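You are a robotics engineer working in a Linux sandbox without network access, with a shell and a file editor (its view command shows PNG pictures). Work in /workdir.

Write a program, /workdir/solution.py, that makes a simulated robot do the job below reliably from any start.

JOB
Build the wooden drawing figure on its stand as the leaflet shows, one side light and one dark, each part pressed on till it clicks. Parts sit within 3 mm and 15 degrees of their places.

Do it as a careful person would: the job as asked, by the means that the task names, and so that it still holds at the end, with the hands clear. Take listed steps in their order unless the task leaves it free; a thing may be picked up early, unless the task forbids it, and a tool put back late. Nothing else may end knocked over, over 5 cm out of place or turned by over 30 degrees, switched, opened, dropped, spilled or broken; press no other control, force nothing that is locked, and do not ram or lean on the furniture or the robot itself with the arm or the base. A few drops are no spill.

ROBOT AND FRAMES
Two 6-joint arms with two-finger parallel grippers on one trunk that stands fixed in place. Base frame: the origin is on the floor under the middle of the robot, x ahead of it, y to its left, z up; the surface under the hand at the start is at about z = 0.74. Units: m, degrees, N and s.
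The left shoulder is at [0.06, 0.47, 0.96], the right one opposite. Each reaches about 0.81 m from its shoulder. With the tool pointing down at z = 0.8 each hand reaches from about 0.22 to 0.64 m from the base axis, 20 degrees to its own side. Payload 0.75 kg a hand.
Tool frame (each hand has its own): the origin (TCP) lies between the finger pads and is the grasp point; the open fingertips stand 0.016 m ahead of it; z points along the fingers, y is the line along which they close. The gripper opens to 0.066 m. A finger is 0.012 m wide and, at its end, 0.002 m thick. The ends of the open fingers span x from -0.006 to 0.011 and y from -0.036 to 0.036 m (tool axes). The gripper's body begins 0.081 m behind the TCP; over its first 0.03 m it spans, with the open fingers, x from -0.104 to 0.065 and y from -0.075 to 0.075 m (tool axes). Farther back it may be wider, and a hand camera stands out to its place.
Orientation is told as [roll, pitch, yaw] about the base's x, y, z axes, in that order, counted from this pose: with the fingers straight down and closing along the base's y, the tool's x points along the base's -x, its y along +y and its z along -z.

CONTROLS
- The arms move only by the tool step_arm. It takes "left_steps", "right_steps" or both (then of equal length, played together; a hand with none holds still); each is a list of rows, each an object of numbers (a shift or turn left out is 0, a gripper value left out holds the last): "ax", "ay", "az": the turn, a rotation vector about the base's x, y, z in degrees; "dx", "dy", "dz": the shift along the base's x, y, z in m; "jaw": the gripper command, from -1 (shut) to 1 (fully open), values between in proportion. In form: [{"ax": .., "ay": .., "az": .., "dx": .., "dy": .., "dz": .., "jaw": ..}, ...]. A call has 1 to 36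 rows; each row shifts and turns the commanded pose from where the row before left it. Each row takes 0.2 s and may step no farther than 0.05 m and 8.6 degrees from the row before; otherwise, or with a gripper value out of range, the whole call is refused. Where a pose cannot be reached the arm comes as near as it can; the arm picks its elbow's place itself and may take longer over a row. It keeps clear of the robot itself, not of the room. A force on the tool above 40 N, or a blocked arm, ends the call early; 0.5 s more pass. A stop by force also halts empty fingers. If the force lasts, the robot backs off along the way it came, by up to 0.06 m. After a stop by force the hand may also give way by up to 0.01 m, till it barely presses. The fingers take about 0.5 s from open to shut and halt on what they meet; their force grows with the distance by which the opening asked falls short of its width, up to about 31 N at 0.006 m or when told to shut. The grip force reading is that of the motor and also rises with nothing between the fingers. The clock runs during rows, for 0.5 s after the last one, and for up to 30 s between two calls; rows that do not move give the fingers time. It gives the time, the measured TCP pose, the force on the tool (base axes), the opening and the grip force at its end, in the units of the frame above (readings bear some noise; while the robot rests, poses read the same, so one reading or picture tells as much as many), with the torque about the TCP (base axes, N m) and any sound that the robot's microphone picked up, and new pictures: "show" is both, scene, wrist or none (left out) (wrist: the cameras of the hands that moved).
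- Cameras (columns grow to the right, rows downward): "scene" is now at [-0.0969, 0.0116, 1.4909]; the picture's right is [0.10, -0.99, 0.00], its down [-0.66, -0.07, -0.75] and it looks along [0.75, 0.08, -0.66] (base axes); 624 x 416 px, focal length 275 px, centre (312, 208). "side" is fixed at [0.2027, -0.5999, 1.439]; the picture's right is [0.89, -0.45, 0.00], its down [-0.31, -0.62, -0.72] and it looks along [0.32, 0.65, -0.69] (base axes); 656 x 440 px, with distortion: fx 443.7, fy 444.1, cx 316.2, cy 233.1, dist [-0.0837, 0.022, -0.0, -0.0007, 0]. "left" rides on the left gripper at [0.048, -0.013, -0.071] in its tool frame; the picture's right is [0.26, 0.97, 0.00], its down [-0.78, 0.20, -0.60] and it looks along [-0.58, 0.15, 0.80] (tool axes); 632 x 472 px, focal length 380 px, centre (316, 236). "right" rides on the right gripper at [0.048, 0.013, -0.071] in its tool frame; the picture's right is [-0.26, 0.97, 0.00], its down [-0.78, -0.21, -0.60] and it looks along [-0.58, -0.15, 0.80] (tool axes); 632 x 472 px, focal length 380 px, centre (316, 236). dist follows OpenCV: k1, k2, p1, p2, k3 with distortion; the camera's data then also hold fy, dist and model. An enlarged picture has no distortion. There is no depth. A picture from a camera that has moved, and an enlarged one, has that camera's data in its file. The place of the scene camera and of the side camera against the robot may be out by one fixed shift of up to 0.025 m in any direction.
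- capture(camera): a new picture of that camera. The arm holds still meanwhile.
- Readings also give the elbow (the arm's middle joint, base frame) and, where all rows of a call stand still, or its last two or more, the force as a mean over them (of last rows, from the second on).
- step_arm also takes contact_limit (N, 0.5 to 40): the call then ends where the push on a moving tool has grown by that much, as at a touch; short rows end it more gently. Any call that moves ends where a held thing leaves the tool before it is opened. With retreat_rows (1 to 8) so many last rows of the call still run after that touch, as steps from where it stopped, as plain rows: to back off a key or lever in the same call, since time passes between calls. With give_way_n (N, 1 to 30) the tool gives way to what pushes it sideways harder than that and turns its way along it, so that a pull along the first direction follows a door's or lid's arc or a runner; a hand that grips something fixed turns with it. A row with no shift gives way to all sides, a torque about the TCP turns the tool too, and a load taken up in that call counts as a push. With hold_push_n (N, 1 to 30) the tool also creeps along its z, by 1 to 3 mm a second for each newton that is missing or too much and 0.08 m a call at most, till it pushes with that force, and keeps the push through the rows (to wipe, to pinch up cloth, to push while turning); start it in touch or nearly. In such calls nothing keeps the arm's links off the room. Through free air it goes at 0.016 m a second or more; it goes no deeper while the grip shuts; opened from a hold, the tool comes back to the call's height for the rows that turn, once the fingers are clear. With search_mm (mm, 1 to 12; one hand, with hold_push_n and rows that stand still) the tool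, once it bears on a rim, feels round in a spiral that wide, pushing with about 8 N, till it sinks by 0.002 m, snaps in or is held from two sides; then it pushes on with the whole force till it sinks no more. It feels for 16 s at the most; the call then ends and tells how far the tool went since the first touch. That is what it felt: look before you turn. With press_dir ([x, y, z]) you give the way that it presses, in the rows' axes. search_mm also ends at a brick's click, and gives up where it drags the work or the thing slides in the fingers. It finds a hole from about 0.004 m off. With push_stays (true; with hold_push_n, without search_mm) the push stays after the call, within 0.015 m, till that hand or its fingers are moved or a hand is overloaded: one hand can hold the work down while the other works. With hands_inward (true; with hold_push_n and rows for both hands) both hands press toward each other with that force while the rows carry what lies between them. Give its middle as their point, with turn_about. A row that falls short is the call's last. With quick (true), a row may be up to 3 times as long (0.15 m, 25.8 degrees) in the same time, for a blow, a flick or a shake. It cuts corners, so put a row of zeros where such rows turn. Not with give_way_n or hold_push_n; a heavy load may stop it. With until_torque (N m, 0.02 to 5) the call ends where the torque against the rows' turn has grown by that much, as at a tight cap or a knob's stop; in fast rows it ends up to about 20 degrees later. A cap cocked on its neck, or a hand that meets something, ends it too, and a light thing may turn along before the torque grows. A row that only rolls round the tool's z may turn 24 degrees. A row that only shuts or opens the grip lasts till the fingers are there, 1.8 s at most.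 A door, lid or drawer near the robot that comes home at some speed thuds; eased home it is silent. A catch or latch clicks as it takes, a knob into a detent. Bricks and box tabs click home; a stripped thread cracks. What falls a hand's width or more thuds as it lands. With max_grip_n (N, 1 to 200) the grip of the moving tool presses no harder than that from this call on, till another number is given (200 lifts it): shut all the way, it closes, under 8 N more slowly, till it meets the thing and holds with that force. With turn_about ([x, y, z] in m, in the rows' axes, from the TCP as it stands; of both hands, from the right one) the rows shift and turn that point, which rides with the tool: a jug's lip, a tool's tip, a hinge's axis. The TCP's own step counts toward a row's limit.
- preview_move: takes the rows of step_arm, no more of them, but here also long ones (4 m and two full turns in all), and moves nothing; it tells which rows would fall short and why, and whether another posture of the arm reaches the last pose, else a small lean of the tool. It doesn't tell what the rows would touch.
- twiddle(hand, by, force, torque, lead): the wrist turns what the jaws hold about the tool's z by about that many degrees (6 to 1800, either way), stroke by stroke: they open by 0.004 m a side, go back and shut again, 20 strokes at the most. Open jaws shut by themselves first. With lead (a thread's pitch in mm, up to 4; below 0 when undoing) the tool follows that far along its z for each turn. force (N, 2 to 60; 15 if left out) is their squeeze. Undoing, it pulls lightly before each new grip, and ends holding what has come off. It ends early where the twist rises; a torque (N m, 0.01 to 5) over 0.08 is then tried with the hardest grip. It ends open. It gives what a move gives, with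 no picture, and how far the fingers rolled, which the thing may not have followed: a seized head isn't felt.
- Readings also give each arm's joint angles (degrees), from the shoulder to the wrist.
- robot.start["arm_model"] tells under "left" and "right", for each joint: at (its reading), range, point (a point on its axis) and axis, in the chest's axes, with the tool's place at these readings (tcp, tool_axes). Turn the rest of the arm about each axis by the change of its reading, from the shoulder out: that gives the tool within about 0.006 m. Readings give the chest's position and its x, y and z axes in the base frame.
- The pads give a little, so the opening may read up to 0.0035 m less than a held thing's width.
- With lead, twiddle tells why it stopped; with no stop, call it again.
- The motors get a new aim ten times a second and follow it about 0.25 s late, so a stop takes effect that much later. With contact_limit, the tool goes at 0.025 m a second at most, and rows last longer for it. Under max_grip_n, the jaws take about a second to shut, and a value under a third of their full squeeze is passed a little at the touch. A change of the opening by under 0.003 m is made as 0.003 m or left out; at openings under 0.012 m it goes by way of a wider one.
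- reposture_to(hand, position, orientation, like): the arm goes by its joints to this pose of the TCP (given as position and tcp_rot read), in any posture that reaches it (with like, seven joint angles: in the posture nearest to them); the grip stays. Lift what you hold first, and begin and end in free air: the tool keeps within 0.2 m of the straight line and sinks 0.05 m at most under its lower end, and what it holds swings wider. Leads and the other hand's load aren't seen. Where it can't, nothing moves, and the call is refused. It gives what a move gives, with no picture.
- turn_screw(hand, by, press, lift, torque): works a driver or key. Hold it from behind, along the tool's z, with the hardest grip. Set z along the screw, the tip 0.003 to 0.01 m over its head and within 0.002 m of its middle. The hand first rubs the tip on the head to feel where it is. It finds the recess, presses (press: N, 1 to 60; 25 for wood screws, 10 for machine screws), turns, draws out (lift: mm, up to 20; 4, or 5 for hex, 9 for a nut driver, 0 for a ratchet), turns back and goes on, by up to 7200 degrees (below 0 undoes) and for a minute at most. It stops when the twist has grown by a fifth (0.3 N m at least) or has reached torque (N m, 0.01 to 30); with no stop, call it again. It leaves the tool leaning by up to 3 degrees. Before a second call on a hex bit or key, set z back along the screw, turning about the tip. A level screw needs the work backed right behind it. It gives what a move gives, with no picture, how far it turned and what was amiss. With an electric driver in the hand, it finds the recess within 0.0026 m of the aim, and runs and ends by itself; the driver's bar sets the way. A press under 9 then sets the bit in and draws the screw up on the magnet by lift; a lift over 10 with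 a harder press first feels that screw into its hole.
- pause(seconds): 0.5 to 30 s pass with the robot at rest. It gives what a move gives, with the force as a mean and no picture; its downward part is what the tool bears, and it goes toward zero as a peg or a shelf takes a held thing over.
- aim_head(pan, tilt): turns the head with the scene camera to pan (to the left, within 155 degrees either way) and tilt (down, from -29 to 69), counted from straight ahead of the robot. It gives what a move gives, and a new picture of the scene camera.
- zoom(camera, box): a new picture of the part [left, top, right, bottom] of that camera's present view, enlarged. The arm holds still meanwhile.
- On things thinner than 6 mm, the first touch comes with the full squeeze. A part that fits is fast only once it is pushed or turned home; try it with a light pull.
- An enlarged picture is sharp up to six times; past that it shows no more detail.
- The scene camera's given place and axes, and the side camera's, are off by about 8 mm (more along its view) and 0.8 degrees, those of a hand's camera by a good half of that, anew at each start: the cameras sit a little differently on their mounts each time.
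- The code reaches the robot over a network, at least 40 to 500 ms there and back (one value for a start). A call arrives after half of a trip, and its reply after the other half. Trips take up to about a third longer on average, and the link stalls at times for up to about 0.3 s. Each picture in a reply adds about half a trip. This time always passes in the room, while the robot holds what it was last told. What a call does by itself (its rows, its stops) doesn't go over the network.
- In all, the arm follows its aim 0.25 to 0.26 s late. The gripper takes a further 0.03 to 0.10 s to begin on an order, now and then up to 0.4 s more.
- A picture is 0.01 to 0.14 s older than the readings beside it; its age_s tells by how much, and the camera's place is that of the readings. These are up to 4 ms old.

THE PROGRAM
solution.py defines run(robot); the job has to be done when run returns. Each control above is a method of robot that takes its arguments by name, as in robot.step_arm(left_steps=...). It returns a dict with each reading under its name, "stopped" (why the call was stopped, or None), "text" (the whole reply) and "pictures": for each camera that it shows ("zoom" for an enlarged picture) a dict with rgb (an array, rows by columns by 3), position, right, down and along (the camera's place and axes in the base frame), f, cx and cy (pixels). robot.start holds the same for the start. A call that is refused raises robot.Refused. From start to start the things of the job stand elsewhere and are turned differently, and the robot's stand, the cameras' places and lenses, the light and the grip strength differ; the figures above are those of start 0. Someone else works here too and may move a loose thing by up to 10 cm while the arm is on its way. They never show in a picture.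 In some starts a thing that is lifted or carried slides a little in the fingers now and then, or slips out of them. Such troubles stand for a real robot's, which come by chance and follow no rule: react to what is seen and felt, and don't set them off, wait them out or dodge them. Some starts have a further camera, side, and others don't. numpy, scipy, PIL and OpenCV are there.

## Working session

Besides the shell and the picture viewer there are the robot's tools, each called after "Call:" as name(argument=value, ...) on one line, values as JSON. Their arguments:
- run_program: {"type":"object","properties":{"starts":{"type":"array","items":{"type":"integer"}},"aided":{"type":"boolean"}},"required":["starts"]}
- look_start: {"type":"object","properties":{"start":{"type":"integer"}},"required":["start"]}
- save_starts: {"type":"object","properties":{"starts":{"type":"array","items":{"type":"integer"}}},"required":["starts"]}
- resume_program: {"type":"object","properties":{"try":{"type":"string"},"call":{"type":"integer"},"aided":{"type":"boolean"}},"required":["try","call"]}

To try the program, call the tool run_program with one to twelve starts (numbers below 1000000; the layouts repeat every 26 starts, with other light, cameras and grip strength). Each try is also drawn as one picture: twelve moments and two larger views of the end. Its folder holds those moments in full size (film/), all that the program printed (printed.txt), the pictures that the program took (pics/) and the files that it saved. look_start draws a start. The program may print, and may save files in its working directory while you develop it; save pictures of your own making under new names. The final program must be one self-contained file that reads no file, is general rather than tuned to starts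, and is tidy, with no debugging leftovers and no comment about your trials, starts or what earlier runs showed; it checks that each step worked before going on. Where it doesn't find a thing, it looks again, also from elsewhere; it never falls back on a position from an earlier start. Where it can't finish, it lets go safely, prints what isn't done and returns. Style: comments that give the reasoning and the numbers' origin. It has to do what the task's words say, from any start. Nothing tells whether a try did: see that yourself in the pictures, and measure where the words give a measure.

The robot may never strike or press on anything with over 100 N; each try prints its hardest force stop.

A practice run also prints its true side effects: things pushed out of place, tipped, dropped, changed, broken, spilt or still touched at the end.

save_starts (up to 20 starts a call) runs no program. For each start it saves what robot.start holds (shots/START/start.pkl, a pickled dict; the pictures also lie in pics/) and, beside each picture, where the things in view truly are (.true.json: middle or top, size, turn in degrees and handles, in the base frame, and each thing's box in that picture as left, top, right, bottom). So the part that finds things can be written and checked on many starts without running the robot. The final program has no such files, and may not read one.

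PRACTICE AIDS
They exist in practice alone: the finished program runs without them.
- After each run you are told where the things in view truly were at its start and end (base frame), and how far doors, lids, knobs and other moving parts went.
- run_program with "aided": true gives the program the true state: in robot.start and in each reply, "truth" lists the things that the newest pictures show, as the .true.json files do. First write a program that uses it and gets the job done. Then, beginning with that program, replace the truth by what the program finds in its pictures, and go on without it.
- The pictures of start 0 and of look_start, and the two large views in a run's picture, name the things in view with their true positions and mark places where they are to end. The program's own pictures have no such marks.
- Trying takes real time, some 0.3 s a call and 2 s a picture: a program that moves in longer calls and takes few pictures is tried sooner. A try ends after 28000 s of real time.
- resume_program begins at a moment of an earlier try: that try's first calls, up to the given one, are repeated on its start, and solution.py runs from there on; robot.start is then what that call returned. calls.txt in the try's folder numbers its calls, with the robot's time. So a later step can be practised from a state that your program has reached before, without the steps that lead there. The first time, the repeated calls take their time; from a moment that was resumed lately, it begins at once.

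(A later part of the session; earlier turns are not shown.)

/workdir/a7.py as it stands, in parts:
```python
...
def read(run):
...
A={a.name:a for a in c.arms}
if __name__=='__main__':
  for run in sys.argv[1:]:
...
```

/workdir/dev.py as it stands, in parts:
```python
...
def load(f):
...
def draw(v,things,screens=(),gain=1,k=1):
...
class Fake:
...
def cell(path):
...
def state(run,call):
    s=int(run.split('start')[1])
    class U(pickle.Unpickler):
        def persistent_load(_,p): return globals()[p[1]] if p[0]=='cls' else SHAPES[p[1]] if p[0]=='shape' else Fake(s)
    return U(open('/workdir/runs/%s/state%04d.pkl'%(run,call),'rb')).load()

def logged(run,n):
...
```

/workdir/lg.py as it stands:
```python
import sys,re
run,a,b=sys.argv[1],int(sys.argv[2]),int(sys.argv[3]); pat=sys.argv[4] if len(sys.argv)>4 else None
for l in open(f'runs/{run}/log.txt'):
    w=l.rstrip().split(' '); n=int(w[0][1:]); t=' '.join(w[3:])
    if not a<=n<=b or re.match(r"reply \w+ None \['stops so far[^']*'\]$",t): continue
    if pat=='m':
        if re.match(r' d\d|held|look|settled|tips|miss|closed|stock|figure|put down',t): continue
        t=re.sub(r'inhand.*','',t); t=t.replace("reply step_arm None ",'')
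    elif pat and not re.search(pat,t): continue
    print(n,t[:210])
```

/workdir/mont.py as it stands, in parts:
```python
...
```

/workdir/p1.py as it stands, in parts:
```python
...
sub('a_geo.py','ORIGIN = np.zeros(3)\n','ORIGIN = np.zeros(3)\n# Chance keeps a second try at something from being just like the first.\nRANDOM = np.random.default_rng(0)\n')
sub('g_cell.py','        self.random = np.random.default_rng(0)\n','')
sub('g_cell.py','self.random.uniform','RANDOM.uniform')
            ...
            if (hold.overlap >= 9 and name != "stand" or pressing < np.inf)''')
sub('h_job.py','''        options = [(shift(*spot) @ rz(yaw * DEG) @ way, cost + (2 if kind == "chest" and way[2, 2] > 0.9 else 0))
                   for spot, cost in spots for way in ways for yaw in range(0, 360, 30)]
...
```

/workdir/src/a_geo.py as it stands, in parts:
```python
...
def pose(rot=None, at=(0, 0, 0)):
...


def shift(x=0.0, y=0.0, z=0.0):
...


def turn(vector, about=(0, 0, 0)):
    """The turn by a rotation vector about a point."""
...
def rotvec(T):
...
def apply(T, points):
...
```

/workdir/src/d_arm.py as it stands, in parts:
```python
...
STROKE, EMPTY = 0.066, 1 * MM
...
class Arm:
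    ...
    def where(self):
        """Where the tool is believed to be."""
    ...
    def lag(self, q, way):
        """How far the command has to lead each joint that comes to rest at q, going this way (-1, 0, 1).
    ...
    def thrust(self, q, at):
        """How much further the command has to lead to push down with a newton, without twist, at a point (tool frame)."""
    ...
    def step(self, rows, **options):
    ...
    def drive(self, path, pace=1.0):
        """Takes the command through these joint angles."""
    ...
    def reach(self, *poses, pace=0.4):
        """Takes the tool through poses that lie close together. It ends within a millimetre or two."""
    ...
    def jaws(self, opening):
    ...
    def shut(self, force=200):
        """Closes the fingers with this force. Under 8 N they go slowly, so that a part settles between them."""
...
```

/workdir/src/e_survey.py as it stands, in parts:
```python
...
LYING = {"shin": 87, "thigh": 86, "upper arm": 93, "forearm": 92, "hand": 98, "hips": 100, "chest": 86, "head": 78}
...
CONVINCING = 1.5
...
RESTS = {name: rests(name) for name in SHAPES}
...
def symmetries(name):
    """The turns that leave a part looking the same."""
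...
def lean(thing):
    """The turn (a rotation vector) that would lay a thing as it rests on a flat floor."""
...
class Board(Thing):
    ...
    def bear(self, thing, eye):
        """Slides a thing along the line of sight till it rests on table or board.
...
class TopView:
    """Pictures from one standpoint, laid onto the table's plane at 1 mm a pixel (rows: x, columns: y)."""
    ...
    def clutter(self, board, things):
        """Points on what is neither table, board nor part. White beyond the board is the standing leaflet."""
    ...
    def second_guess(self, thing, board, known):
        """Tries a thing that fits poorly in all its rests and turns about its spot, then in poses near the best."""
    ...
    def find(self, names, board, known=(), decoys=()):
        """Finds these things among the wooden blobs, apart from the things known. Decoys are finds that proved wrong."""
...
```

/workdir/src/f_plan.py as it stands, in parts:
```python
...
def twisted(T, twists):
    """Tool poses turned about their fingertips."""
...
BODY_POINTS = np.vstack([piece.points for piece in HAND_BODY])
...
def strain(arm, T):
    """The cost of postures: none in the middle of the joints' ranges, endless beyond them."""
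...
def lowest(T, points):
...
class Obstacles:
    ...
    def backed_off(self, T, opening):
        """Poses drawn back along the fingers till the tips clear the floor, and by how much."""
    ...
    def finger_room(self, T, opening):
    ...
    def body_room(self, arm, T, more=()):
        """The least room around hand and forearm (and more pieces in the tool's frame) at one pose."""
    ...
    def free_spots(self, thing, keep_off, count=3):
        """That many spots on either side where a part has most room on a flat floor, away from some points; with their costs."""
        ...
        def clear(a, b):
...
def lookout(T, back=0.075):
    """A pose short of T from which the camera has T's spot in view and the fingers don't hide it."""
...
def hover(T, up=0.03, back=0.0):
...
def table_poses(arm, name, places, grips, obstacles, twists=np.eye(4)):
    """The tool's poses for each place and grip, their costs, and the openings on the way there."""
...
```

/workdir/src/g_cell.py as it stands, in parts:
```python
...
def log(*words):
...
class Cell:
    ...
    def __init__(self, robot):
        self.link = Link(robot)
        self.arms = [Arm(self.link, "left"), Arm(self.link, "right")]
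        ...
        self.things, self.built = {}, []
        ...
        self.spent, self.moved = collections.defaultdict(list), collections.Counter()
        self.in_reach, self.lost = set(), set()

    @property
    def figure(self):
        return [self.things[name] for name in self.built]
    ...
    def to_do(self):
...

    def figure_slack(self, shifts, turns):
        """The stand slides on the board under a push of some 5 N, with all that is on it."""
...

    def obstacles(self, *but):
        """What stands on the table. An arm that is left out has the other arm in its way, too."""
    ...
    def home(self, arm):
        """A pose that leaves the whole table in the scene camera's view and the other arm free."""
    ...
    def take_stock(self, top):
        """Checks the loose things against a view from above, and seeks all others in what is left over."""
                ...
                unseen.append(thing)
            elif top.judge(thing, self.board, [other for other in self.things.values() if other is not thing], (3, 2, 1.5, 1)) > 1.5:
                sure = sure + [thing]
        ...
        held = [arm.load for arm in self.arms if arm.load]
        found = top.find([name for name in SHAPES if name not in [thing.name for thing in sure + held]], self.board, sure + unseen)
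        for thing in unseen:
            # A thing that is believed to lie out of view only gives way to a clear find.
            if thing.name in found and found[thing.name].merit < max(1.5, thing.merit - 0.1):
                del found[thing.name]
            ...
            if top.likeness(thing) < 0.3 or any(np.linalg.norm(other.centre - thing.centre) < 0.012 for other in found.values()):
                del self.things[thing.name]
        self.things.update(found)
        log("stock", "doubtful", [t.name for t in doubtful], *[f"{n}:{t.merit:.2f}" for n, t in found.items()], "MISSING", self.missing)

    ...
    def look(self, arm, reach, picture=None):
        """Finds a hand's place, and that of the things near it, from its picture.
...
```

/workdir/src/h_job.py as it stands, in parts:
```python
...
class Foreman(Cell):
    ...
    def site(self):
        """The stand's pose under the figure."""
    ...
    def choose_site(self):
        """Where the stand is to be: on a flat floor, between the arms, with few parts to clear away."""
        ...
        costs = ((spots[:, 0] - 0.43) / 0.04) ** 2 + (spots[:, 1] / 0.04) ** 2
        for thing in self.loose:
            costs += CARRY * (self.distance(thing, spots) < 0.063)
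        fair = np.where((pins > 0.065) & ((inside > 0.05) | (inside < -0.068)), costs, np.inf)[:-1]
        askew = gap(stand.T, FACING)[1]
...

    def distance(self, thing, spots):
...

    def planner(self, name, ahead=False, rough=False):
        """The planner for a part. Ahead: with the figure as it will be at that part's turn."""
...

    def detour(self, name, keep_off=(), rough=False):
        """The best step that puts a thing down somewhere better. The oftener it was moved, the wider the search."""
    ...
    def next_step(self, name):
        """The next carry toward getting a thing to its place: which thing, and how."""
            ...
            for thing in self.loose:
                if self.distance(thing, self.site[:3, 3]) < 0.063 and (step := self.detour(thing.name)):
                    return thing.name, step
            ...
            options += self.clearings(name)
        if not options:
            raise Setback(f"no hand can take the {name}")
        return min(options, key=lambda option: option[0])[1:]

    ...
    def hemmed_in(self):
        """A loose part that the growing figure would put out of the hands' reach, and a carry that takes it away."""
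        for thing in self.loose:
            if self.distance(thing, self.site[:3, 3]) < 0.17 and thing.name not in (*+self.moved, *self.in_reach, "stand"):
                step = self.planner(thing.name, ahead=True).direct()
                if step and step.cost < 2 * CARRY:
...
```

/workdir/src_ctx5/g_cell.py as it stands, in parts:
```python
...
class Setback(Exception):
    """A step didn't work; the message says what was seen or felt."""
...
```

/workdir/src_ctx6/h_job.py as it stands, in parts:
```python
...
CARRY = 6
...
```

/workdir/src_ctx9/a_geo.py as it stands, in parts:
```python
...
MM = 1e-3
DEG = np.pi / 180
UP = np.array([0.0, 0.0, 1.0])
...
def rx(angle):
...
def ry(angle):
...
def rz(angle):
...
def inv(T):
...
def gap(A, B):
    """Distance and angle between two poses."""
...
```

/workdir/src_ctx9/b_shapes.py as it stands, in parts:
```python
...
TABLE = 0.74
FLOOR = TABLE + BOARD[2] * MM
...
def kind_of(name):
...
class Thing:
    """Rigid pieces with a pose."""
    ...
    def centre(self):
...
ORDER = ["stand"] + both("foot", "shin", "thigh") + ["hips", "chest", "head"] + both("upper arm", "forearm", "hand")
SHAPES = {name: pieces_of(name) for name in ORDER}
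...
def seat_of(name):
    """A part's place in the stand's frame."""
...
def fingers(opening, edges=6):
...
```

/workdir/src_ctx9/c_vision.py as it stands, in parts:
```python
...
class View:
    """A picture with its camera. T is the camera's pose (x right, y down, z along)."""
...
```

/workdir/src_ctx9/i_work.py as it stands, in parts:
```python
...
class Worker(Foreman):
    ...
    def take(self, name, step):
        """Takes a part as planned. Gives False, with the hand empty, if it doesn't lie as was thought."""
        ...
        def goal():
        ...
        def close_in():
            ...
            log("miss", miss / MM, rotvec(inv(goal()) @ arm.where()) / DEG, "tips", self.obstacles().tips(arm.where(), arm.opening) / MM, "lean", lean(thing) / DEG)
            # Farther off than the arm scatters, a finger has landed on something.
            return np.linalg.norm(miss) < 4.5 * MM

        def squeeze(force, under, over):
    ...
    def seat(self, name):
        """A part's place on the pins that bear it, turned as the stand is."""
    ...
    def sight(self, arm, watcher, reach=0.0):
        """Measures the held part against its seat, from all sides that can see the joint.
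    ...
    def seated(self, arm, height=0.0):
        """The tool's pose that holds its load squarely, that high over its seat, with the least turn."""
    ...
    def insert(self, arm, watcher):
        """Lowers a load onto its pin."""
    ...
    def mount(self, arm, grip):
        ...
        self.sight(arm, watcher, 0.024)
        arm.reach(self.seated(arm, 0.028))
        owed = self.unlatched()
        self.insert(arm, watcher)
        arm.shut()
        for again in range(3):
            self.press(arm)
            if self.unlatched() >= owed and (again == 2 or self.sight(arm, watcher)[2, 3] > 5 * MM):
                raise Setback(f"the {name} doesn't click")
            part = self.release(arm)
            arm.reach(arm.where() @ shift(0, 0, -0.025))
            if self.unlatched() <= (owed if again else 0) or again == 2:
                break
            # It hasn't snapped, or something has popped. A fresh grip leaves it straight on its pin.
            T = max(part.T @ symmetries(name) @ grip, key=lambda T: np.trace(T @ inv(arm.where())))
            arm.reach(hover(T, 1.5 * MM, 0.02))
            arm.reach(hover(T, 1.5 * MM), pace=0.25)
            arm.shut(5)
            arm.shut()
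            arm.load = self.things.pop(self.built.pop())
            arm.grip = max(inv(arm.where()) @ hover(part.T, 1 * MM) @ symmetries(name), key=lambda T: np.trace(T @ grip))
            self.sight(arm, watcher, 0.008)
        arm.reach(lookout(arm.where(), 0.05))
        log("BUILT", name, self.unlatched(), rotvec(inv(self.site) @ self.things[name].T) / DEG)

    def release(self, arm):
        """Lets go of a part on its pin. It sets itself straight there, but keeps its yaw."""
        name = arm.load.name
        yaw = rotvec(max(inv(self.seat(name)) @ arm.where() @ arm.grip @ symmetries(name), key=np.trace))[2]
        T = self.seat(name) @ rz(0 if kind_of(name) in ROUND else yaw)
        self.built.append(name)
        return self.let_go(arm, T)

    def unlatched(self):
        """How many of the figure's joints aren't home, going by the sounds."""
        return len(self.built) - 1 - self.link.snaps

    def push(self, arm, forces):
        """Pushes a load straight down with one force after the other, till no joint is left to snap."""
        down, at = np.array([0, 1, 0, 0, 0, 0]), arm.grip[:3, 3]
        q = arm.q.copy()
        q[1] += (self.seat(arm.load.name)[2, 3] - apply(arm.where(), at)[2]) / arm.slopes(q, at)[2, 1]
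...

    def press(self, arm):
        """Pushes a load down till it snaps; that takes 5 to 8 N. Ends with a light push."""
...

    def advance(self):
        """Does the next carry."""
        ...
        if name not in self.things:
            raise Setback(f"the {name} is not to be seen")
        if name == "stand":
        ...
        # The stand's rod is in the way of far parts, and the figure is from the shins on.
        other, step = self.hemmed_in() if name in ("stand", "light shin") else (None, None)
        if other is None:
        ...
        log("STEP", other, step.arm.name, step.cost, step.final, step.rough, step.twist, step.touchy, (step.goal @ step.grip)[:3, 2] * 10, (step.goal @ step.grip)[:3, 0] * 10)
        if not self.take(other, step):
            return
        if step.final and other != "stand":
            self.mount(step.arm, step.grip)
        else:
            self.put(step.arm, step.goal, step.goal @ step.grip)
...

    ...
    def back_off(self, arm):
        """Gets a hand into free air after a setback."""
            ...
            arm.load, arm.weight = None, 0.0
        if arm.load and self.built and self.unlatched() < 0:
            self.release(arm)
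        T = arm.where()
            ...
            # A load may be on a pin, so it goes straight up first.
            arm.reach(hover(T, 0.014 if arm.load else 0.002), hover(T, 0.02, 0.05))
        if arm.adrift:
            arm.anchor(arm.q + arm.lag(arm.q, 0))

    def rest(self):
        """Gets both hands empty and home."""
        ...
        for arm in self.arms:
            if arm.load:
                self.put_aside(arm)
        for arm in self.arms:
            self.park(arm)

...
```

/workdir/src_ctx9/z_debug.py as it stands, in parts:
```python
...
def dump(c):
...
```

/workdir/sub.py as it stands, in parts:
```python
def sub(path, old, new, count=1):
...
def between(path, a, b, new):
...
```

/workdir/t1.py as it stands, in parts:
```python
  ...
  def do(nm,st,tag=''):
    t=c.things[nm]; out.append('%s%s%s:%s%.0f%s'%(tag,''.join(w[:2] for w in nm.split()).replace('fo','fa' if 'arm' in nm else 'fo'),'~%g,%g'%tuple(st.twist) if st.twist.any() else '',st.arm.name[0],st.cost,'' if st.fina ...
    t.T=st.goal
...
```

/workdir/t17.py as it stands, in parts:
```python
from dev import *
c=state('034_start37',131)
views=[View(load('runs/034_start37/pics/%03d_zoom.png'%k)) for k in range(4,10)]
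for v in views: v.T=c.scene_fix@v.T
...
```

```bash
cd /workdir; cat > p6.py <<'EOF'
from sub import *
sub('g_cell.py','''        self.in_reach, self.lost = set(), set()
''','''        self.in_reach, self.lost = set(), set()
        # Finds that didn't bear a closer look.
        self.decoys = []
''')
sub('g_cell.py','''    def figure_slack(self''','''    def forget(self, name):
        self.decoys.append(self.things.pop(name))

    def figure_slack(self''')
sub('g_cell.py','''        found = top.find([name for name in SHAPES if name not in [thing.name for thing in sure + held]], self.board, sure + unseen)
''','''        sought = [name for name in SHAPES if name not in [thing.name for thing in sure + held]]
        found = top.find(sought, self.board, sure + unseen, self.decoys)
''')
sub('g_cell.py','''(3, 2, 1.5, 1)) > 1.5:''','''(3, 2, 1.5, 1)) > CONVINCING:''')
sub('g_cell.py','''max(1.5, thing.merit - 0.1)''','''max(CONVINCING, thing.merit - 0.1)''')
sub('h_job.py','''        if not options:
            raise Setback''','''        if not options:
            self.forget(name)
            raise Setback''')
sub('h_job.py','''            if self.distance(thing, self.site[:3, 3]) < 0.17 and thing.name not in (*+self.moved, *self.in_reach, "stand"):
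''','''            behind = thing.centre[0] > self.site[0, 3] + 0.1 and abs(thing.centre[1]) < 0.2
            if (behind or self.distance(thing, self.site[:3, 3]) < 0.17) and thing.name not in (*+self.moved, *self.in_reach, "stand"):
''')
sub('i_work.py','''            del self.things[thing.name]
        return self.things''','''            self.forget(thing.name)
        return self.things''')
sub('i_work.py','''            # Farther off than the arm scatters, a finger has landed on something.
            return np.linalg.norm(miss) < 4.5 * MM
''','''            # Farther off than the arm scatters, a finger has landed on something. Heights are least sure.
            return np.linalg.norm(miss[:2]) < 3.5 * MM and abs(miss[2]) < 6.5 * MM
''')
sub('i_work.py','''            raise Setback(f"the {name} is not to be seen")''','''            self.decoys.clear()
            raise Setback(f"the {name} is not to be seen")''')
sub('i_work.py','''        if not self.take(other, step):
            return
        if step.final''','''        if not self.take(other, step):
            # After three vain tries it may not be what it was taken for.
            if len(self.spent[other]) % 3 == 0 and other in self.things:
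                self.forget(other)
        elif step.final''')
between('i_work.py','''        arm.reach(self.seated(arm, 0.028))''','''    def release(self''','''        arm.reach(self.seated(arm, 0.028))
        self.link.snaps = min(self.link.snaps, len(self.built) - 1)
        owed = self.unlatched()
        for again in range(4):
            try:
                if again:
                    self.take_anew(arm, watcher, grip)
                else:
                    self.insert(arm, watcher)
                    arm.shut()
                height = self.press(arm, watcher)
                self.release(arm)
                arm.reach(arm.where() @ shift(0, 0, -0.025))
            except Setback as setback:
                self.back_off(arm)
                if name not in self.built:
                    raise
                print(f"Setback at the {name}: {setback}.")
                log("SETBACK", setback)
                self.look(arm, 0.015)
                continue
            # A snap may come unheard between two calls. Till it is home, a part stands a millimetre high.
            if self.unlatched() <= 0 or height < 0.6 * MM and (again or self.unlatched() <= owed) or again > 1:
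                break
        arm.reach(lookout(arm.where(), 0.05))
        log("BUILT", name, self.unlatched(), rotvec(inv(self.site) @ self.things[name].T) / DEG)

    def take_anew(self, arm, watcher, grip):
        """Takes hold of the figure's last part where it sits. A fresh grip leaves it straight on its pin."""
        part = self.figure[-1]
        T = max(part.T @ symmetries(part.name) @ grip, key=lambda T: np.trace(T @ inv(arm.where())))
        arm.reach(hover(T, 1.5 * MM, 0.02))
        arm.reach(hover(T, 1.5 * MM), pace=0.25)
        arm.shut(5)
        arm.shut()
        arm.load = self.things.pop(self.built.pop())
        arm.grip = max(inv(arm.where()) @ hover(part.T, 1 * MM) @ symmetries(part.name), key=lambda T: np.trace(T @ grip))
        self.sight(arm, watcher, 0.008)

    def on_pin(self, arm):
        """Whether a hand's load is so far down its pin that it may have snapped home."""
        if not self.built or arm.load.name != self.to_do[0]:
            return False
        miss = (arm.where() @ arm.grip - self.seat(arm.load.name))[:3, 3]
        return self.unlatched() < 0 or miss[2] < 4.5 * MM and np.linalg.norm(miss) < 0.02

''')
between('i_work.py','''    def press(self, arm):''','''    def advance(self''','''    def press(self, arm, watcher):
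        """Pushes a load down till it snaps; that takes 5 to 8 N. Ends with a light push, and gives the height that is left."""
        self.push(arm, (3, 6, 9, 12, 15))
        arm.drive([arm.q + arm.lag(arm.q, 0) + 3 * arm.thrust(arm.q, arm.grip[:3, 3])])
        log("eased", (inv(self.seat(arm.load.name)) @ arm.where() @ arm.grip)[:3, 3] / MM, arm.force)
        height = self.sight(arm, watcher)[2, 3] if self.unlatched() >= 0 else 0
        if height > 4.5 * MM:
            raise Setback(f"the {arm.load.name} doesn't go down its pin")
        return height

''')
sub('i_work.py','''        if arm.load and self.built and self.unlatched() < 0:
            self.release(arm)''','''        # Pulling at a part that has snapped home would lift the whole figure.
        if arm.load and self.on_pin(arm):
            self.release(arm)''')
sub('i_work.py','''            arm.reach(hover(T, 0.014 if arm.load else 0.002), hover(T, 0.02, 0.05))
''','''            if arm.load:
                arm.reach(hover(T, 0.014), pace=0.25)
            arm.reach(hover(T, 0.014 if arm.load else 0.002, 0.02), hover(T, 0.02, 0.05))
''')
EOF
python3 p6.py; sed -n '/def mount/,/def take_anew/p;/def back_off/,/def rest/p' src/i_work.py
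```

```text
    def mount(self, arm, grip):
        """Brings a hand's load onto its pin and presses it home. Grip is the hold that was planned."""
        name = arm.load.name
        self.follow_figure()
        T = self.seat(name) @ symmetries(name) @ inv(arm.grip)
        index = best_seat(arm, T, seat_costs(arm, name, T, 0), arm.opening, self.obstacles(), 7 * MM)[1]
        if index is None:
            raise Setback(f"the {name} sits too far askew in the fingers")
        self.travel(arm, entry(T[index]))
        self.look(arm, 0.03)
        watcher = self.other(arm)
        if not self.post_watcher(watcher, self.seat(name)[:3, 3] + 0.015 * UP):
            watcher = None
        self.sight(arm, watcher, 0.024)
        arm.reach(self.seated(arm, 0.028))
        self.link.snaps = min(self.link.snaps, len(self.built) - 1)
        owed = self.unlatched()
        for again in range(4):
            try:
                if again:
                    self.take_anew(arm, watcher, grip)
                else:
                    self.insert(arm, watcher)
                    arm.shut()
                height = self.press(arm, watcher)
                self.release(arm)
                arm.reach(arm.where() @ shift(0, 0, -0.025))
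            except Setback as setback:
                self.back_off(arm)
                if name not in self.built:
                    raise
                print(f"Setback at the {name}: {setback}.")
                log("SETBACK", setback)
                self.look(arm, 0.015)
                continue
            # A snap may come unheard between two calls. Till it is home, a part stands a millimetre high.
            if self.unlatched() <= 0 or height < 0.6 * MM and (again or self.unlatched() <= owed) or again > 1:
                break
        arm.reach(lookout(arm.where(), 0.05))
        log("BUILT", name, self.unlatched(), rotvec(inv(self.site) @ self.things[name].T) / DEG)

    def take_anew(self, arm, watcher, grip):
    def back_off(self, arm):
        """Gets a hand into free air after a setback."""
        arm.step([{}])
        if arm.load and arm.opening < EMPTY:
            arm.load, arm.weight = None, 0.0
        # Pulling at a part that has snapped home would lift the whole figure.
        if arm.load and self.on_pin(arm):
            self.release(arm)
        T = arm.where()
        if self.obstacles().finger_room(T, arm.opening) < 0.04 or T[2, 3] < FLOOR + 0.05:
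            if not arm.load:
                arm.jaws(min(arm.opening + 9 * MM, STROKE))
            # A load may be on a pin, so it goes straight up first.
            if arm.load:
                arm.reach(hover(T, 0.014), pace=0.25)
            arm.reach(hover(T, 0.014 if arm.load else 0.002, 0.02), hover(T, 0.02, 0.05))
        if arm.adrift:
            arm.anchor(arm.q + arm.lag(arm.q, 0))

    def rest(self):
```

```bash
cd /workdir; cat > p7.py <<'EOF'
from sub import *
between('i_work.py','''        # Pulling at a part that has snapped''','''        if arm.adrift:
            arm.anchor''','''        near = self.obstacles().finger_room(arm.where(), arm.opening) < 0.04 or arm.where()[2, 3] < FLOOR + 0.05
        if arm.load and self.on_pin(arm):
            # Pulling at a part that has snapped home would lift the whole figure.
            self.release(arm)
        elif near and arm.load:
            arm.reach(hover(arm.where(), 0.014), pace=0.25)
        elif near:
            arm.jaws(min(arm.opening + 9 * MM, STROKE))
        if near:
            arm.reach(hover(arm.where(), 0.002, 0.02), hover(arm.where(), 0.015, 0.05))
''')
EOF
python3 p7.py; python3 - <<'EOF'
s=open('/workdir/dev.py').read()
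if 'def upgrade' not in s:
    s=s.replace("    return U(open('/workdir/runs/%s/state%04d.pkl'%(run,call),'rb')).load()","    return upgrade(U(open('/workdir/runs/%s/state%04d.pkl'%(run,call),'rb')).load())\ndef upgrade(c):\n    c.__dict__.setdefault('decoys',[])\n    for a in c.arms: a.__dict__.setdefault('barred',[])\n    return c")
    open('/workdir/dev.py','w').write(s)
EOF
cat > t18.py <<'EOF'
from dev import *
def play(c,upto=None):
  out=[]; t0=time.time()
  def do(nm,st,tag=''):
    t=c.things[nm]; out.append('%s%s%s:%s%.0f%s'%(tag,''.join(w[:2] for w in nm.split()).replace('fo','fa' if 'arm' in nm else 'fo'),'~%g,%g'%tuple(st.twist) if st.twist.any() else '',st.arm.name[0],st.cost,'' if st.final else '>(%.2f,%.2f,%s%s)'%(*st.goal[:2,3],'u' if st.goal[2,2]>.9 else 'l','R%.0f'%(st.width*1000) if st.rough else '')))
    if nm=='stand': out[-1]+='[%.0f>%.0f z%.1f]'%(rotvec(t.T)[2]/DEG,rotvec(st.goal)[2]/DEG,(st.goal@st.grip)[2,2])
    t.T=st.goal
    if not st.final: c.moved[nm]+=1
  for name in c.to_do[:upto]:
    if name=='stand':
        c.chosen_site=c.choose_site()
        if c.chosen_site is c.things['stand'].T: c.built.append(name); continue
    if name in('stand','light shin'):
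        while (r:=c.hemmed_in())[0]: do(*r,'H')
    for k in range(8):
        try: nm,st=c.next_step(name)
        except Setback as e: out.append('FAIL '+str(e)); c.things[name]=c.decoys.pop(); break
        do(nm,st)
        if st.final: break
    else: out.append('LOOP')
    c.things[name].T=c.site@seat_of(name)
    c.built.append(name)
  return '%.0fs'%(time.time()-t0)+' %s %d '%(c.site[:2,3],len(out))+' '.join(out)
if __name__=='__main__':
  c=state('034_start37',9)
  views=[View(load('runs/034_start37/pics/%03d_zoom.png'%k)) for k in range(4,10)]
  for v in views: v.T=c.scene_fix@v.T
  c.take_stock(TopView(views)); print(play(c))
  f=sorted(glob.glob('runs/034_start28/state*'))[0]
  for yaw in range(0,360,45):
    c=state('034_start28',int(f[-8:-4])); c.things['stand'].T=c.things['stand'].T@rz(yaw*DEG); c.in_reach=set(ORDER)
    print(c.things['stand'].T[:2,3],play(c,1))
EOF
export OMP_NUM_THREADS=1; python3 t18.py
```

```text
38s [0.48 0.02] 22 Hch:r29>(0.41,-0.34,lR46) Hhi:l26>(0.47,0.29,lR58) Hdafo:l22>(0.45,0.23,l) st:l2[160>-90 z-1.0] FAIL no hand can take the light foot dafo:l15>(0.47,0.21,u) dafo:l9 lish:l1 dash:r0 lith:l0 dath:r0 hi:l2 ch:r8>(0.36,-0.34,u) ch:r3 he:l0 liupar:l1 daupar:r0 lifa:l1 dafa:r3 liha~0.5,0:l12>(0.41,0.17,l) liha:l5 daha~0.5,0:r10
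[ 0.63 -0.1 ] 2s [ 0.43 -0.  ] 2 dafa:r2>(0.37,-0.25,l) st~1,0:r4[177>-90 z-0.8]
[ 0.63 -0.1 ] 2s [ 0.43 -0.  ] 2 dafa:r2>(0.37,-0.25,l) st:r2[-137>-90 z-0.7]
[ 0.63 -0.1 ] 2s [ 0.43 -0.  ] 2 dafa:r2>(0.37,-0.25,l) st~1,0:r2[-92>-90 z-0.6]
[ 0.63 -0.1 ] 2s [ 0.43 -0.  ] 2 dafa:r2>(0.37,-0.25,l) st~1,0:r4[-47>-90 z-0.8]
[ 0.63 -0.1 ] 26s [ 0.43 -0.  ] 9 dafa:r2>(0.37,-0.25,l) st~1,0:r5>(0.43,-0.00,u)[-2>-30 z-0.8] st:l0>(0.43,-0.00,u)[-30>-90 z-1.0] st:l0>(0.43,-0.00,u)[-90>-90 z-0.7] st:l0>(0.43,-0.00,u)[-90>-90 z-0.7] st:l0>(0.43,-0.00,u)[-90>-90 z-0.7] st:l0>(0.43,-0.00,u)[-90>-90 z-0.7] st:l0>(0.43,-0.00,u)[-90>-90 z-0.7] LOOP
[ 0.63 -0.1 ] 28s [ 0.43 -0.  ] 9 dafa:r2>(0.37,-0.25,l) st~1,0:r10>(0.43,-0.00,u)[43>0 z-0.8] st:r2>(0.43,-0.00,u)[0>-90 z-1.0] st:l0>(0.43,-0.00,u)[-90>-90 z-0.7] st:l0>(0.43,-0.00,u)[-90>-90 z-0.7] st:l0>(0.43,-0.00,u)[-90>-90 z-0.7] st:l0>(0.43,-0.00,u)[-90>-90 z-0.7] st:l0>(0.43,-0.00,u)[-90>-90 z-0.7] LOOP
[ 0.63 -0.1 ] 27s [ 0.43 -0.  ] 9 dafa:r2>(0.37,-0.25,l) st~1,0:r10>(0.43,-0.00,u)[88>180 z-0.8] st:l2>(0.43,-0.00,u)[180>-90 z-1.0] st:l0>(0.43,-0.00,u)[-90>-90 z-0.7] st:l0>(0.43,-0.00,u)[-90>-90 z-0.7] st:l0>(0.43,-0.00,u)[-90>-90 z-0.7] st:l0>(0.43,-0.00,u)[-90>-90 z-0.7] st:l0>(0.43,-0.00,u)[-90>-90 z-0.7] LOOP
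[ 0.63 -0.1 ] 26s [ 0.43 -0.  ] 9 dafa:r2>(0.37,-0.25,l) st:r6>(0.43,-0.00,u)[132>-150 z-0.7] st:l0>(0.43,-0.00,u)[-150>-90 z-1.0] st:l0>(0.43,-0.00,u)[-90>-90 z-0.7] st:l0>(0.43,-0.00,u)[-90>-90 z-0.7] st:l0>(0.43,-0.00,u)[-90>-90 z-0.7] st:l0>(0.43,-0.00,u)[-90>-90 z-0.7] st:l0>(0.43,-0.00,u)[-90>-90 z-0.7] LOOP
```

```bash
cd /workdir; cat > p8.py <<'EOF'
from sub import *
sub('h_job.py','''        for thing in self.loose:
            costs += CARRY * (self.distance(thing, spots) < 0.063)
''','''        for thing in self.loose:
            costs += CARRY * self.blocks(thing, spots)
''')
sub('h_job.py','''    def planner(self''','''    def blocks(self, thing, spots):
        """Whether a part lies where the stand's base would be, with 8 mm to spare."""
        return (self.distance(thing, spots) < 0.063) & (thing.name != "stand")

    def planner(self''')
sub('h_job.py','if self.distance(thing, self.site[:3, 3]) < 0.063 and (step','if self.blocks(thing, self.site[:3, 3]) and (step')
EOF
python3 p8.py; cat > t19.py <<'EOF'
from dev import *
c=state('034_start37',83)
views=[View(load('runs/034_start37/pics/%03d_zoom.png'%k)) for k in range(4,10)]
for v in views: v.T=c.scene_fix@v.T
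t=c.things['light foot']; c.things['light foot']=t=TopView(views).second_guess(t,c.board,[])
pickle.dump(t.T,open('v/foot.pkl','wb'))
print(t.centre,lean(t)/DEG, c.clutter[(np.abs(c.clutter[:,1]-.05)<.05)&(c.clutter[:,2]<.77)][:5])
p=c.planner('light foot',rough=True)
for a in c.arms:
    T,cost,op=p.takes[a]
    print(a.name,np.isfinite(cost).sum(), (p.grips.rough>0).sum())
    for flat in np.argsort(cost,axis=None)[:12]:
        j,k=np.unravel_index(flat,cost.shape)
        if np.isinf(cost[j,k]): break
        P=T[j,k]; ob=p.obstacles
        print('%.1f'%cost[j,k],'rough %.1f w %.0f'%(p.grips.rough[k],p.grips.widths[k]*1000),P[:3,2],P[:3,0],'take %.1f'%p.take(a,j,k),'body %.0f'%(1000*min(ob.body_room(a,X) for X in (P,hover(P,.04),lookout(P)))),'fing %.0f'%(1000*ob.finger_room(P,op[j,k])),'strain %.1f'%strain(a,P[None])[0])
EOF
export OMP_NUM_THREADS=1; python3 t19.py
```

```text
[0.63 0.04 0.75] [ -0.64 -22.89   0.  ] [[0.24 0.   0.76]
 [0.24 0.02 0.76]
 [0.24 0.03 0.76]
 [0.24 0.04 0.76]
 [0.24 0.05 0.76]]
left 6 216
19.3 rough 12.9 w 24 [ 0.68 -0.25 -0.69] [-0.65  0.24 -0.72] take 0.0 body 19 fing 1069 strain 4.0
19.7 rough 12.9 w 25 [ 0.68 -0.25 -0.69] [-0.65  0.24 -0.72] take 0.1 body 18 fing 1069 strain 4.4
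31.7 rough 19.4 w 34 [ 0.41 -0.49 -0.77] [ 0.49 -0.59  0.64] take 1.8 body 11 fing 896 strain 3.7
34.3 rough 22.4 w 38 [ 0.36 -0.62 -0.69] [-0.35  0.6  -0.72] take 0.0 body 25 fing 898 strain 3.0
40.0 rough 15.4 w 28 [ 0.62 -0.36 -0.69] [-0.6   0.35 -0.72] take 0.1 body 18 fing 1033 strain 4.6
50.5 rough 19.5 w 34 [ 0.46 -0.55 -0.69] [-0.45  0.53 -0.72] take 0.0 body 25 fing 922 strain 3.0
right 0 216
```

```bash
cd /workdir; cat > t19.py <<'EOF'
from dev import *
from t18 import play
c=state('034_start37',83); c.things['light foot'].T=pickle.load(open('v/foot.pkl','rb'))
st=c.detour('light foot'); print(st and (st.cost,st.arm.name,st.goal[:3,3],st.rough))
c=state('034_start37',9); c.things['light foot'].T=pickle.load(open('v/foot.pkl','rb'))
print(play(c,3))
c=state('034_start37',9)
views=[View(load('runs/034_start37/pics/%03d_zoom.png'%k)) for k in range(4,10)]
for v in views: v.T=c.scene_fix@v.T
c.take_stock(TopView(views)); t=c.things['light foot']; print(t.merit,t.centre,lean(t)/DEG)
EOF
export OMP_NUM_THREADS=1; python3 t19.py
```

```text
None
26s [0.48 0.02] 7 Hch:r28>(0.41,-0.34,lR46) Hhi:l26>(0.47,0.29,lR58) Hdafo:l22>(0.33,0.26,l) st:l2[161>-90 z-1.0] FAIL no hand can take the light foot dafo:l17>(0.40,0.20,u) dafo:l11
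1.621612596838924 [0.63 0.04 0.75] [ -0.61 -22.93   0.  ]
```

```bash
cd /workdir; cat > t19.py <<'EOF'
from dev import *
import sys
c=state('034_start37',83); c.things['light foot'].T=pickle.load(open('v/foot.pkl','rb'))
p=c.planner('light foot',rough=True); a=c.arms[0]
spots=p.obstacles.free_spots(p.thing,[c.site[:3,3]],3); print(spots)
places=np.array([shift(*s)@rz(y*DEG)@w for s,_ in spots for w in RESTS['light foot'] for y in range(0,360,30)])[:,None]@p.turns
put,cost,op=table_poses(a,'light foot',places,p.grips,p.obstacles)
ks=np.flatnonzero(np.isfinite(p.takes[a][1]).any(0)); print(ks, np.isfinite(cost[...,ks]).sum((0,1)))
for k in ks[:2]:
    T=twisted(places[:36,0]@p.grips.poses[k],np.eye(4)); Tb,back=p.obstacles.backed_off(T,np.full(36,op[0,0,k])); print(back[::12]*1000,T[::12,2,2],T[::12,2,0],T[::12,2,1], lowest(T,BODY_POINTS)[::12]-FLOOR)
    print(cost[:36,0,k])
print(places[:36:12,0,2,:3]@p.starts[0,2,:3])
EOF
export OMP_NUM_THREADS=1; python3 t19.py
```

```text
[(array([0.33, 0.28, 0.74]), np.float64(1.3426354681346524)), (array([ 0.33, -0.2 ,  0.74]), np.float64(0.733020989544346)), (array([0.54, 0.22, 0.75]), np.float64(1.962868054278945)), (array([ 0.33, -0.14,  0.74]), np.float64(1.0454810817455142)), (array([0.33, 0.35, 0.74]), np.float64(2.6301757071568472)), (array([ 0.47, -0.29,  0.74]), np.float64(1.250341489320755))]
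[314 317 413 415 416 425] [0 0 0 0 0 0]
[  0.    11.16 198.61] [ 0.39 -0.39  0.18] [ 0.9  -0.9  -0.27] [-0.19  0.19 -0.95] [-0.16 -0.03 -0.1 ]
[inf inf inf inf inf inf inf inf inf inf inf inf inf inf inf inf inf inf inf inf inf inf inf inf inf inf inf inf inf inf inf inf inf inf inf inf]
[  0.     7.03 184.35] [ 0.37 -0.37  0.06] [ 0.92 -0.92 -0.15] [-0.12  0.12 -0.99] [-0.16 -0.03 -0.08]
[inf inf inf inf inf inf inf inf inf inf inf inf inf inf inf inf inf inf inf inf inf inf inf inf inf inf inf inf inf inf inf inf inf inf inf inf]
[-0.92  0.92  0.07]
```

```bash
cd /workdir; cat > p9.py <<'EOF'
from sub import *
between('h_job.py','''        if name == "stand":
            spots, ways = [(self.site''','''        step = plan.by_way_of''','''        yaws = [rz(yaw * DEG) for yaw in range(0, 360, 30)]
        if name == "stand":
            # Each carry is to leave less of a turn for the next.
            options = [(self.site @ yaw, gap(yaw, np.eye(4))[1] / (20 * DEG)) for yaw in yaws]
        else:
            spots = plan.obstacles.free_spots(plan.thing, [self.site[:3, 3], *keep_off], 3 + 2 * min(self.moved[name], 2))
            # Slim parts would topple if they were stood up. A part that leans may be set down leaning, and left to tip back.
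            ways = [(way, 0) for way in RESTS[name][:-1]] + [(RESTS[name][-1], 2 * (kind == "chest"))] * (kind in ("foot", "hips", "chest"))
            if np.linalg.norm(lean(plan.thing)) > 12 * DEG:
                ways.append((grounded(name, pose(plan.starts[0, :3, :3])), 5))
            options = [(shift(*spot) @ yaw @ way, cost + more) for spot, cost in spots for way, more in ways for yaw in yaws]
''')
between('e_survey.py','def rests(name):','RESTS =','''def grounded(name, way):
    """A part's pose when it is turned this way, with its middle over the origin and its lowest point level with it."""
    thing = Thing(name, None)
    way = way @ shift(*-thing.middle)
    return shift(0, 0, -apply(way, thing.points)[:, 2].min()) @ way


def rests(name):
    """The ways in which a part can rest. Upright is the last."""
    kind = kind_of(name)
    ways = [rx(LYING[kind] * DEG)] if kind in LYING else [ry(np.pi / 2), ry(-np.pi / 2)] if kind == "foot" else []
    if kind == "chest":
        ways.append(ways[0] @ rz(np.pi))
    return [grounded(name, way) for way in ways + [np.eye(4)]]


''')
EOF
python3 p9.py; cat > t19.py <<'EOF'
from dev import *
from t18 import play
c=state('034_start37',9); c.things['light foot'].T=pickle.load(open('v/foot.pkl','rb'))
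print(play(c))
for s in (1,2,4,5): 
    c=cell(f'states/start{s}/state.pkl'); c.built=[]
    for name in ORDER:
        if name not in c.things: c.things[name]=Thing(name,shift(.4,.42 if 'light' in name else -.42,TABLE)@RESTS[name][0])
    print(s,play(c),flush=True)
EOF
sed 's/(1,2,4,5)/(7,10,12,14,16)/; /034_start37/d; /^print(play(c))/d' t19.py > t20.py
python3 - <<'EOF'
s=open('/workdir/t18.py').read()
s=s.replace("        if st.final: break\n","        if st.final or nm=='stand' and gap(st.goal,c.site)[1]<.2: break\n").replace("    t.T=st.goal\n","    t.T=st.goal\n    if not st.final and nm!='stand': t.T=turn(lean(t),t.centre)@t.T; c.board.bear(t,t.centre+UP)\n")
open('/workdir/t18.py','w').write(s)
EOF
export OMP_NUM_THREADS=1; python3 t19.py > v/t19.txt 2>&1 & python3 t20.py; wait; cat v/t19.txt
```

```text
7 15s [ 0.46 -0.08] 21 lifo:r21>(0.37,-0.22,l) lifo:r10>(0.42,-0.24,u) lifo:r7 dafo:r15>(0.43,-0.25,u) dafo:r5 Hliha~0,-4:l13>(0.41,0.28,l) Hhi:r5>(0.50,-0.28,l) lish:l0 dash:r3 lith:l0 dath:r1 hi:r2 ch:r21>(0.38,-0.20,u) ch:r2 he:l0 liupar:l5 daupar:r0 lifa:l0 dafa:r0 liha:l5 daha~0.5,0:r8
10 18s [0.43 0.03] 22 Hch:r21>(0.31,-0.28,l) Hhi:l3>(0.40,0.22,l) st~1,0:l8[15>-90 z-0.8] lifo:l20>(0.41,0.28,l) lifo:l8>(0.41,0.30,u) lifo:l6 dafo:r14>(0.52,-0.17,u) dafo:r9 lish:l0 dash:r1 lith:l1 dath:r0 hi:l2 ch:r7>(0.41,-0.31,u) ch:r2 he:l0 liupar:l0 daupar:r4 lifa:l1 dafa:r0 liha:l5 daha~1,0:r8
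12 37s [0.51 0.05] 23 Hdash:r0>(0.42,-0.26,l) Hdath:l15>(0.41,0.18,l) Hdafo:l22>(0.45,0.28,l) Hch:r14>(0.49,-0.24,l) st~1,0:l2[-3>-90 z-0.9] lifo:l14>(0.38,0.30,u) lifo:l5 dafo:l13>(0.37,0.29,u) dafo:l7 lish:l0 dash:r0 lith:l10 dath:l15 hi:l2 ch:r12 he:l0 liupar:l0 daupar:r0>(0.42,-0.26,l) daupar:r0 lifa:l10 dafa:r2 liha:l4 daha:r5
14 15s [ 0.43 -0.  ] 22 Hlifo:l22>(0.47,0.17,l) st:l0[-41>-90 z-1.0] lifo:l8>(0.47,0.18,u) lifo:l5 dafo:r13>(0.42,-0.25,u) dafo:r10 lish:l1 dash:r0 lith:l0 dath:r1 hi:r3 ch:r20>(0.27,-0.22,l) ch:r8>(0.30,-0.20,u) ch:r2 he:l0 liupar:l3 daupar:r1 lifa:l6 dafa:r1 liha:l6 daha:r23>(0.41,-0.16,lR35) daha:r5
16 20s [0.46 0.03] 20 lifo:l22>(0.35,0.16,l) lifo:l11>(0.36,0.16,u) lifo:l7 dafo:r16>(0.46,-0.19,u) dafo:r9 Hch:r10>(0.41,-0.34,u) lish:l0 dash:r2 lith:l0 dath:r1 hi:l4>(0.43,0.26,l) hi:l1 ch:r2 he:l0 liupar:l0 daupar:r0 lifa:l1 dafa:r0 liha:l6 daha:r14
46s [0.48 0.02] 25 Hch:r28>(0.41,-0.34,lR46) Hhi:l18>(0.48,0.28,lR41) Hdafo:l22>(0.32,0.28,l) Hlifo:l59>(0.44,0.21,lR24) st:l2[161>-90 z-1.0] lifo:l25>(0.40,0.21,l) lifo:l10>(0.40,0.20,u) lifo:l9 dafo:l18>(0.41,0.19,u) dafo:l10 lish:l1 dash:r0 lith:l0 dath:r0 hi:l2 ch:r8>(0.36,-0.34,u) ch:r3 he:l0 liupar:l1 daupar:r0 lifa:l1 dafa:r3 liha~0.5,0:l11>(0.41,0.17,l) liha:l5 daha~0.5,0:r10
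1 30s [0.46 0.02] 23 lifo~1,12:r27>(0.40,-0.21,l) lifo:r13>(0.42,-0.20,u) lifo:r8 dafo:r20>(0.42,-0.20,l) dafo:r8>(0.42,-0.20,u) dafo:r7 Hch:r20>(0.38,-0.37,l) lish:l2>(0.42,0.25,l) lish:l0 dash:r0 lith:l0 dath:r0 hi:l2 ch:r9>(0.41,-0.35,u) ch:r2 he:l0 liupar:l0 daupar:r0 lifa:l0 dafa:r2 liha:l22>(0.41,0.23,lR22) liha:l5 daha~0.5,0:r10
2 23s [ 0.43 -0.  ] 23 Hhi:l2>(0.41,0.24,l) Hdath:r5>(0.36,-0.28,l) Hch:l9>(0.30,0.26,u) Hdafa:l2>(0.31,0.14,l) Hdafo:r12>(0.41,-0.31,u) st~1,0:r4[176>-90 z-0.8] lifo:l9>(0.53,0.16,u) lifo:l5 dafo:r8 lish:l0 dash:r1 lith:l1 dath:r0 hi:l2 ch:l2 he:l0 liupar:l0>(0.43,0.22,l) liupar:l0 daupar:l11 lifa:l2 dafa:r1 liha:l7 daha~1,0:r6
4 30s [0.46 0.07] 20 lifo:l8>(0.36,0.23,u) lifo:l6 dafo:r20>(0.39,-0.15,l) dafo~0,-4:r11>(0.52,-0.17,u) dafo:r6 Hliupar:r10>(0.43,-0.16,l) lish:l0 dash:r0 lith:l0 dath:r0 hi~0,4:l10 ch:r12 he:l0 liupar:l3 daupar:r1 lifa:l0 dafa:r1 liha~0.5,0:l8 daha:l28>(0.40,-0.16,lR35) daha:r6
5 25s [ 0.43 -0.  ] 22 Hhi:r5>(0.34,-0.17,l) Hlifo:r21>(0.39,-0.25,l) Hch:r23>(0.41,-0.43,l) st:l0[178>-90 z-1.0] lifo:r16>(0.52,-0.29,u) lifo~0,-4:r11 dafo:r7>(0.40,-0.24,u) dafo:r6 lish:l0 dash:r0 lith:l0 dath:r0 hi:r2 ch:r6>(0.51,-0.25,u) ch:r1 he:l0 liupar~0,-4:l9 daupar:r0 lifa:l0 dafa:r0 liha:l5 daha~0.5,0:r7
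```

```bash
cd /workdir; python3 lg.py 034_start28 150 330 'stock|d07[48]|d081|SETBACK' | cut -c1-200; cat > t21.py <<'EOF'
from dev import *
calls=sorted(int(f[-8:-4]) for f in glob.glob('runs/034_start28/state*'))
ims=[]
for n in (74,78,81):
    call=pickle.load(open(f'runs/034_start28/d{n:03d}.pkl','rb'))[0]
    c=state('034_start28',max(k for k in calls if k<=call))
    v,things,screens=logged('034_start28',n)
    hand=Thing('hand',screens[0][1],fingers(.02))
    top=TopView([v],[hand]); f=top.find(ORDER,c.board)
    print(n,call,' '.join('%s:%.2f'%(k,x.merit) for k,x in f.items()), '| known', [t for t,_ in things])
    ims.append(draw(v,list(f.values()),[hand]))
cv2.imwrite('v/a.png',np.hstack(ims))
EOF
export OMP_NUM_THREADS=1; python3 t21.py
```

```text
151 SETBACK the right arm was stopped (stopped in row 3 (right hand): the force on the tool passed its limit at 40 N (the readings are from after the stop); the commanded pose is now the measured one)
171 stock doubtful ['light hand', 'dark forearm'] dark forearm:1.71 stand:1.68 light hand:1.23 MISSING []
212 stock doubtful ['light hand'] stand:1.69 light hand:1.23 MISSING []
254 stock doubtful ['light hand'] stand:1.69 light hand:1.18 MISSING []
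266 SETBACK the stand has left the fingers
275 stock doubtful ['light hand'] light hand:1.23 MISSING ['stand']
277 stock doubtful [] MISSING ['stand']
280 look right d074 dath:0.37 dafo:0.89 [-1.7 7.9 1.2] [-1.6 -1.4 2.6]
280 stock doubtful ['dark thigh', 'dark foot'] light foot:1.57 MISSING ['stand', 'dark foot', 'dark thigh']
283 stock doubtful [] MISSING ['stand', 'dark foot', 'dark thigh']
285 stock doubtful ['dark shin'] dark shin:1.49 MISSING ['stand', 'dark foot', 'dark thigh']
287 stock doubtful ['light shin'] light shin:1.25 MISSING ['stand', 'dark foot', 'dark thigh']
290 look right d078 dafa:0.93 liha:0.25 [1.9 5.7 -1.9] [-2.5 -2.0 2.2]
290 stock doubtful ['dark forearm', 'light hand'] light forearm:1.52 light hand:1.34 MISSING ['stand', 'dark foot', 'dark thigh', 'dark forearm']
291 SETBACK the right arm was stopped (stopped in row 7 (right hand): the held thing left the tool; the commanded pose is now the measured one)
301 stock doubtful ['light foot', 'light forearm', 'light hand'] dark thigh:1.72 dark forearm:1.71 dark foot:1.69 light foot:1.63 light forearm:1.57 light hand:1.15 MISSING ['stand']
303 stock doubtful ['dark upper arm'] MISSING ['stand', 'dark upper arm']
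306 stock doubtful [] MISSING ['stand', 'dark upper arm']
309 look right d081 daha:0.83 dath:0.82 dafa:0.87 dafo:0.86 [-0.0 8.1 0.5] [-1.6 -1.0 2.5]
309 stock doubtful ['dark hand', 'dark thigh', 'dark forearm', 'dark foot'] light thigh:1.74 light forearm:1.73 light hand:1.69 MISSING ['stand', 'dark foot', 'dark thigh', 'dark upper arm', 'dark for
312 stock doubtful ['hips', 'light upper arm'] dark upper arm:1.54 hips:1.31 MISSING ['stand', 'dark foot', 'dark thigh', 'dark forearm', 'dark hand']
314 stock doubtful ['light shin'] light shin:1.16 MISSING ['stand', 'dark foot', 'dark thigh', 'dark forearm', 'dark hand']
317 stock doubtful [] MISSING ['stand', 'dark foot', 'dark thigh', 'dark forearm', 'dark hand']
319 stock doubtful [] MISSING ['stand', 'dark foot', 'dark thigh', 'dark forearm', 'dark hand']
321 stock doubtful [] MISSING ['stand', 'dark foot', 'dark thigh', 'dark forearm', 'dark hand']
323 stock doubtful [] MISSING ['stand', 'dark foot', 'dark thigh', 'dark forearm', 'dark hand']
326 stock doubtful ['chest'] MISSING ['stand', 'dark foot', 'dark thigh', 'dark forearm', 'dark hand']
326 SETBACK the stand is not to be seen
74 280 dark foot:1.70 | known ['dark hand', 'dark shin', 'dark thigh', 'dark foot', 'dark forearm', 'board']
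78 290 light hand:1.46 light upper arm:1.23 | known ['dark hand', 'light foot', 'dark forearm', 'light hand', 'board']
81 309 dark thigh:1.73 dark foot:1.69 dark hand:1.62 dark forearm:1.11 | known ['dark hand', 'dark shin', 'dark thigh', 'dark forearm', 'dark foot', 'board']
```

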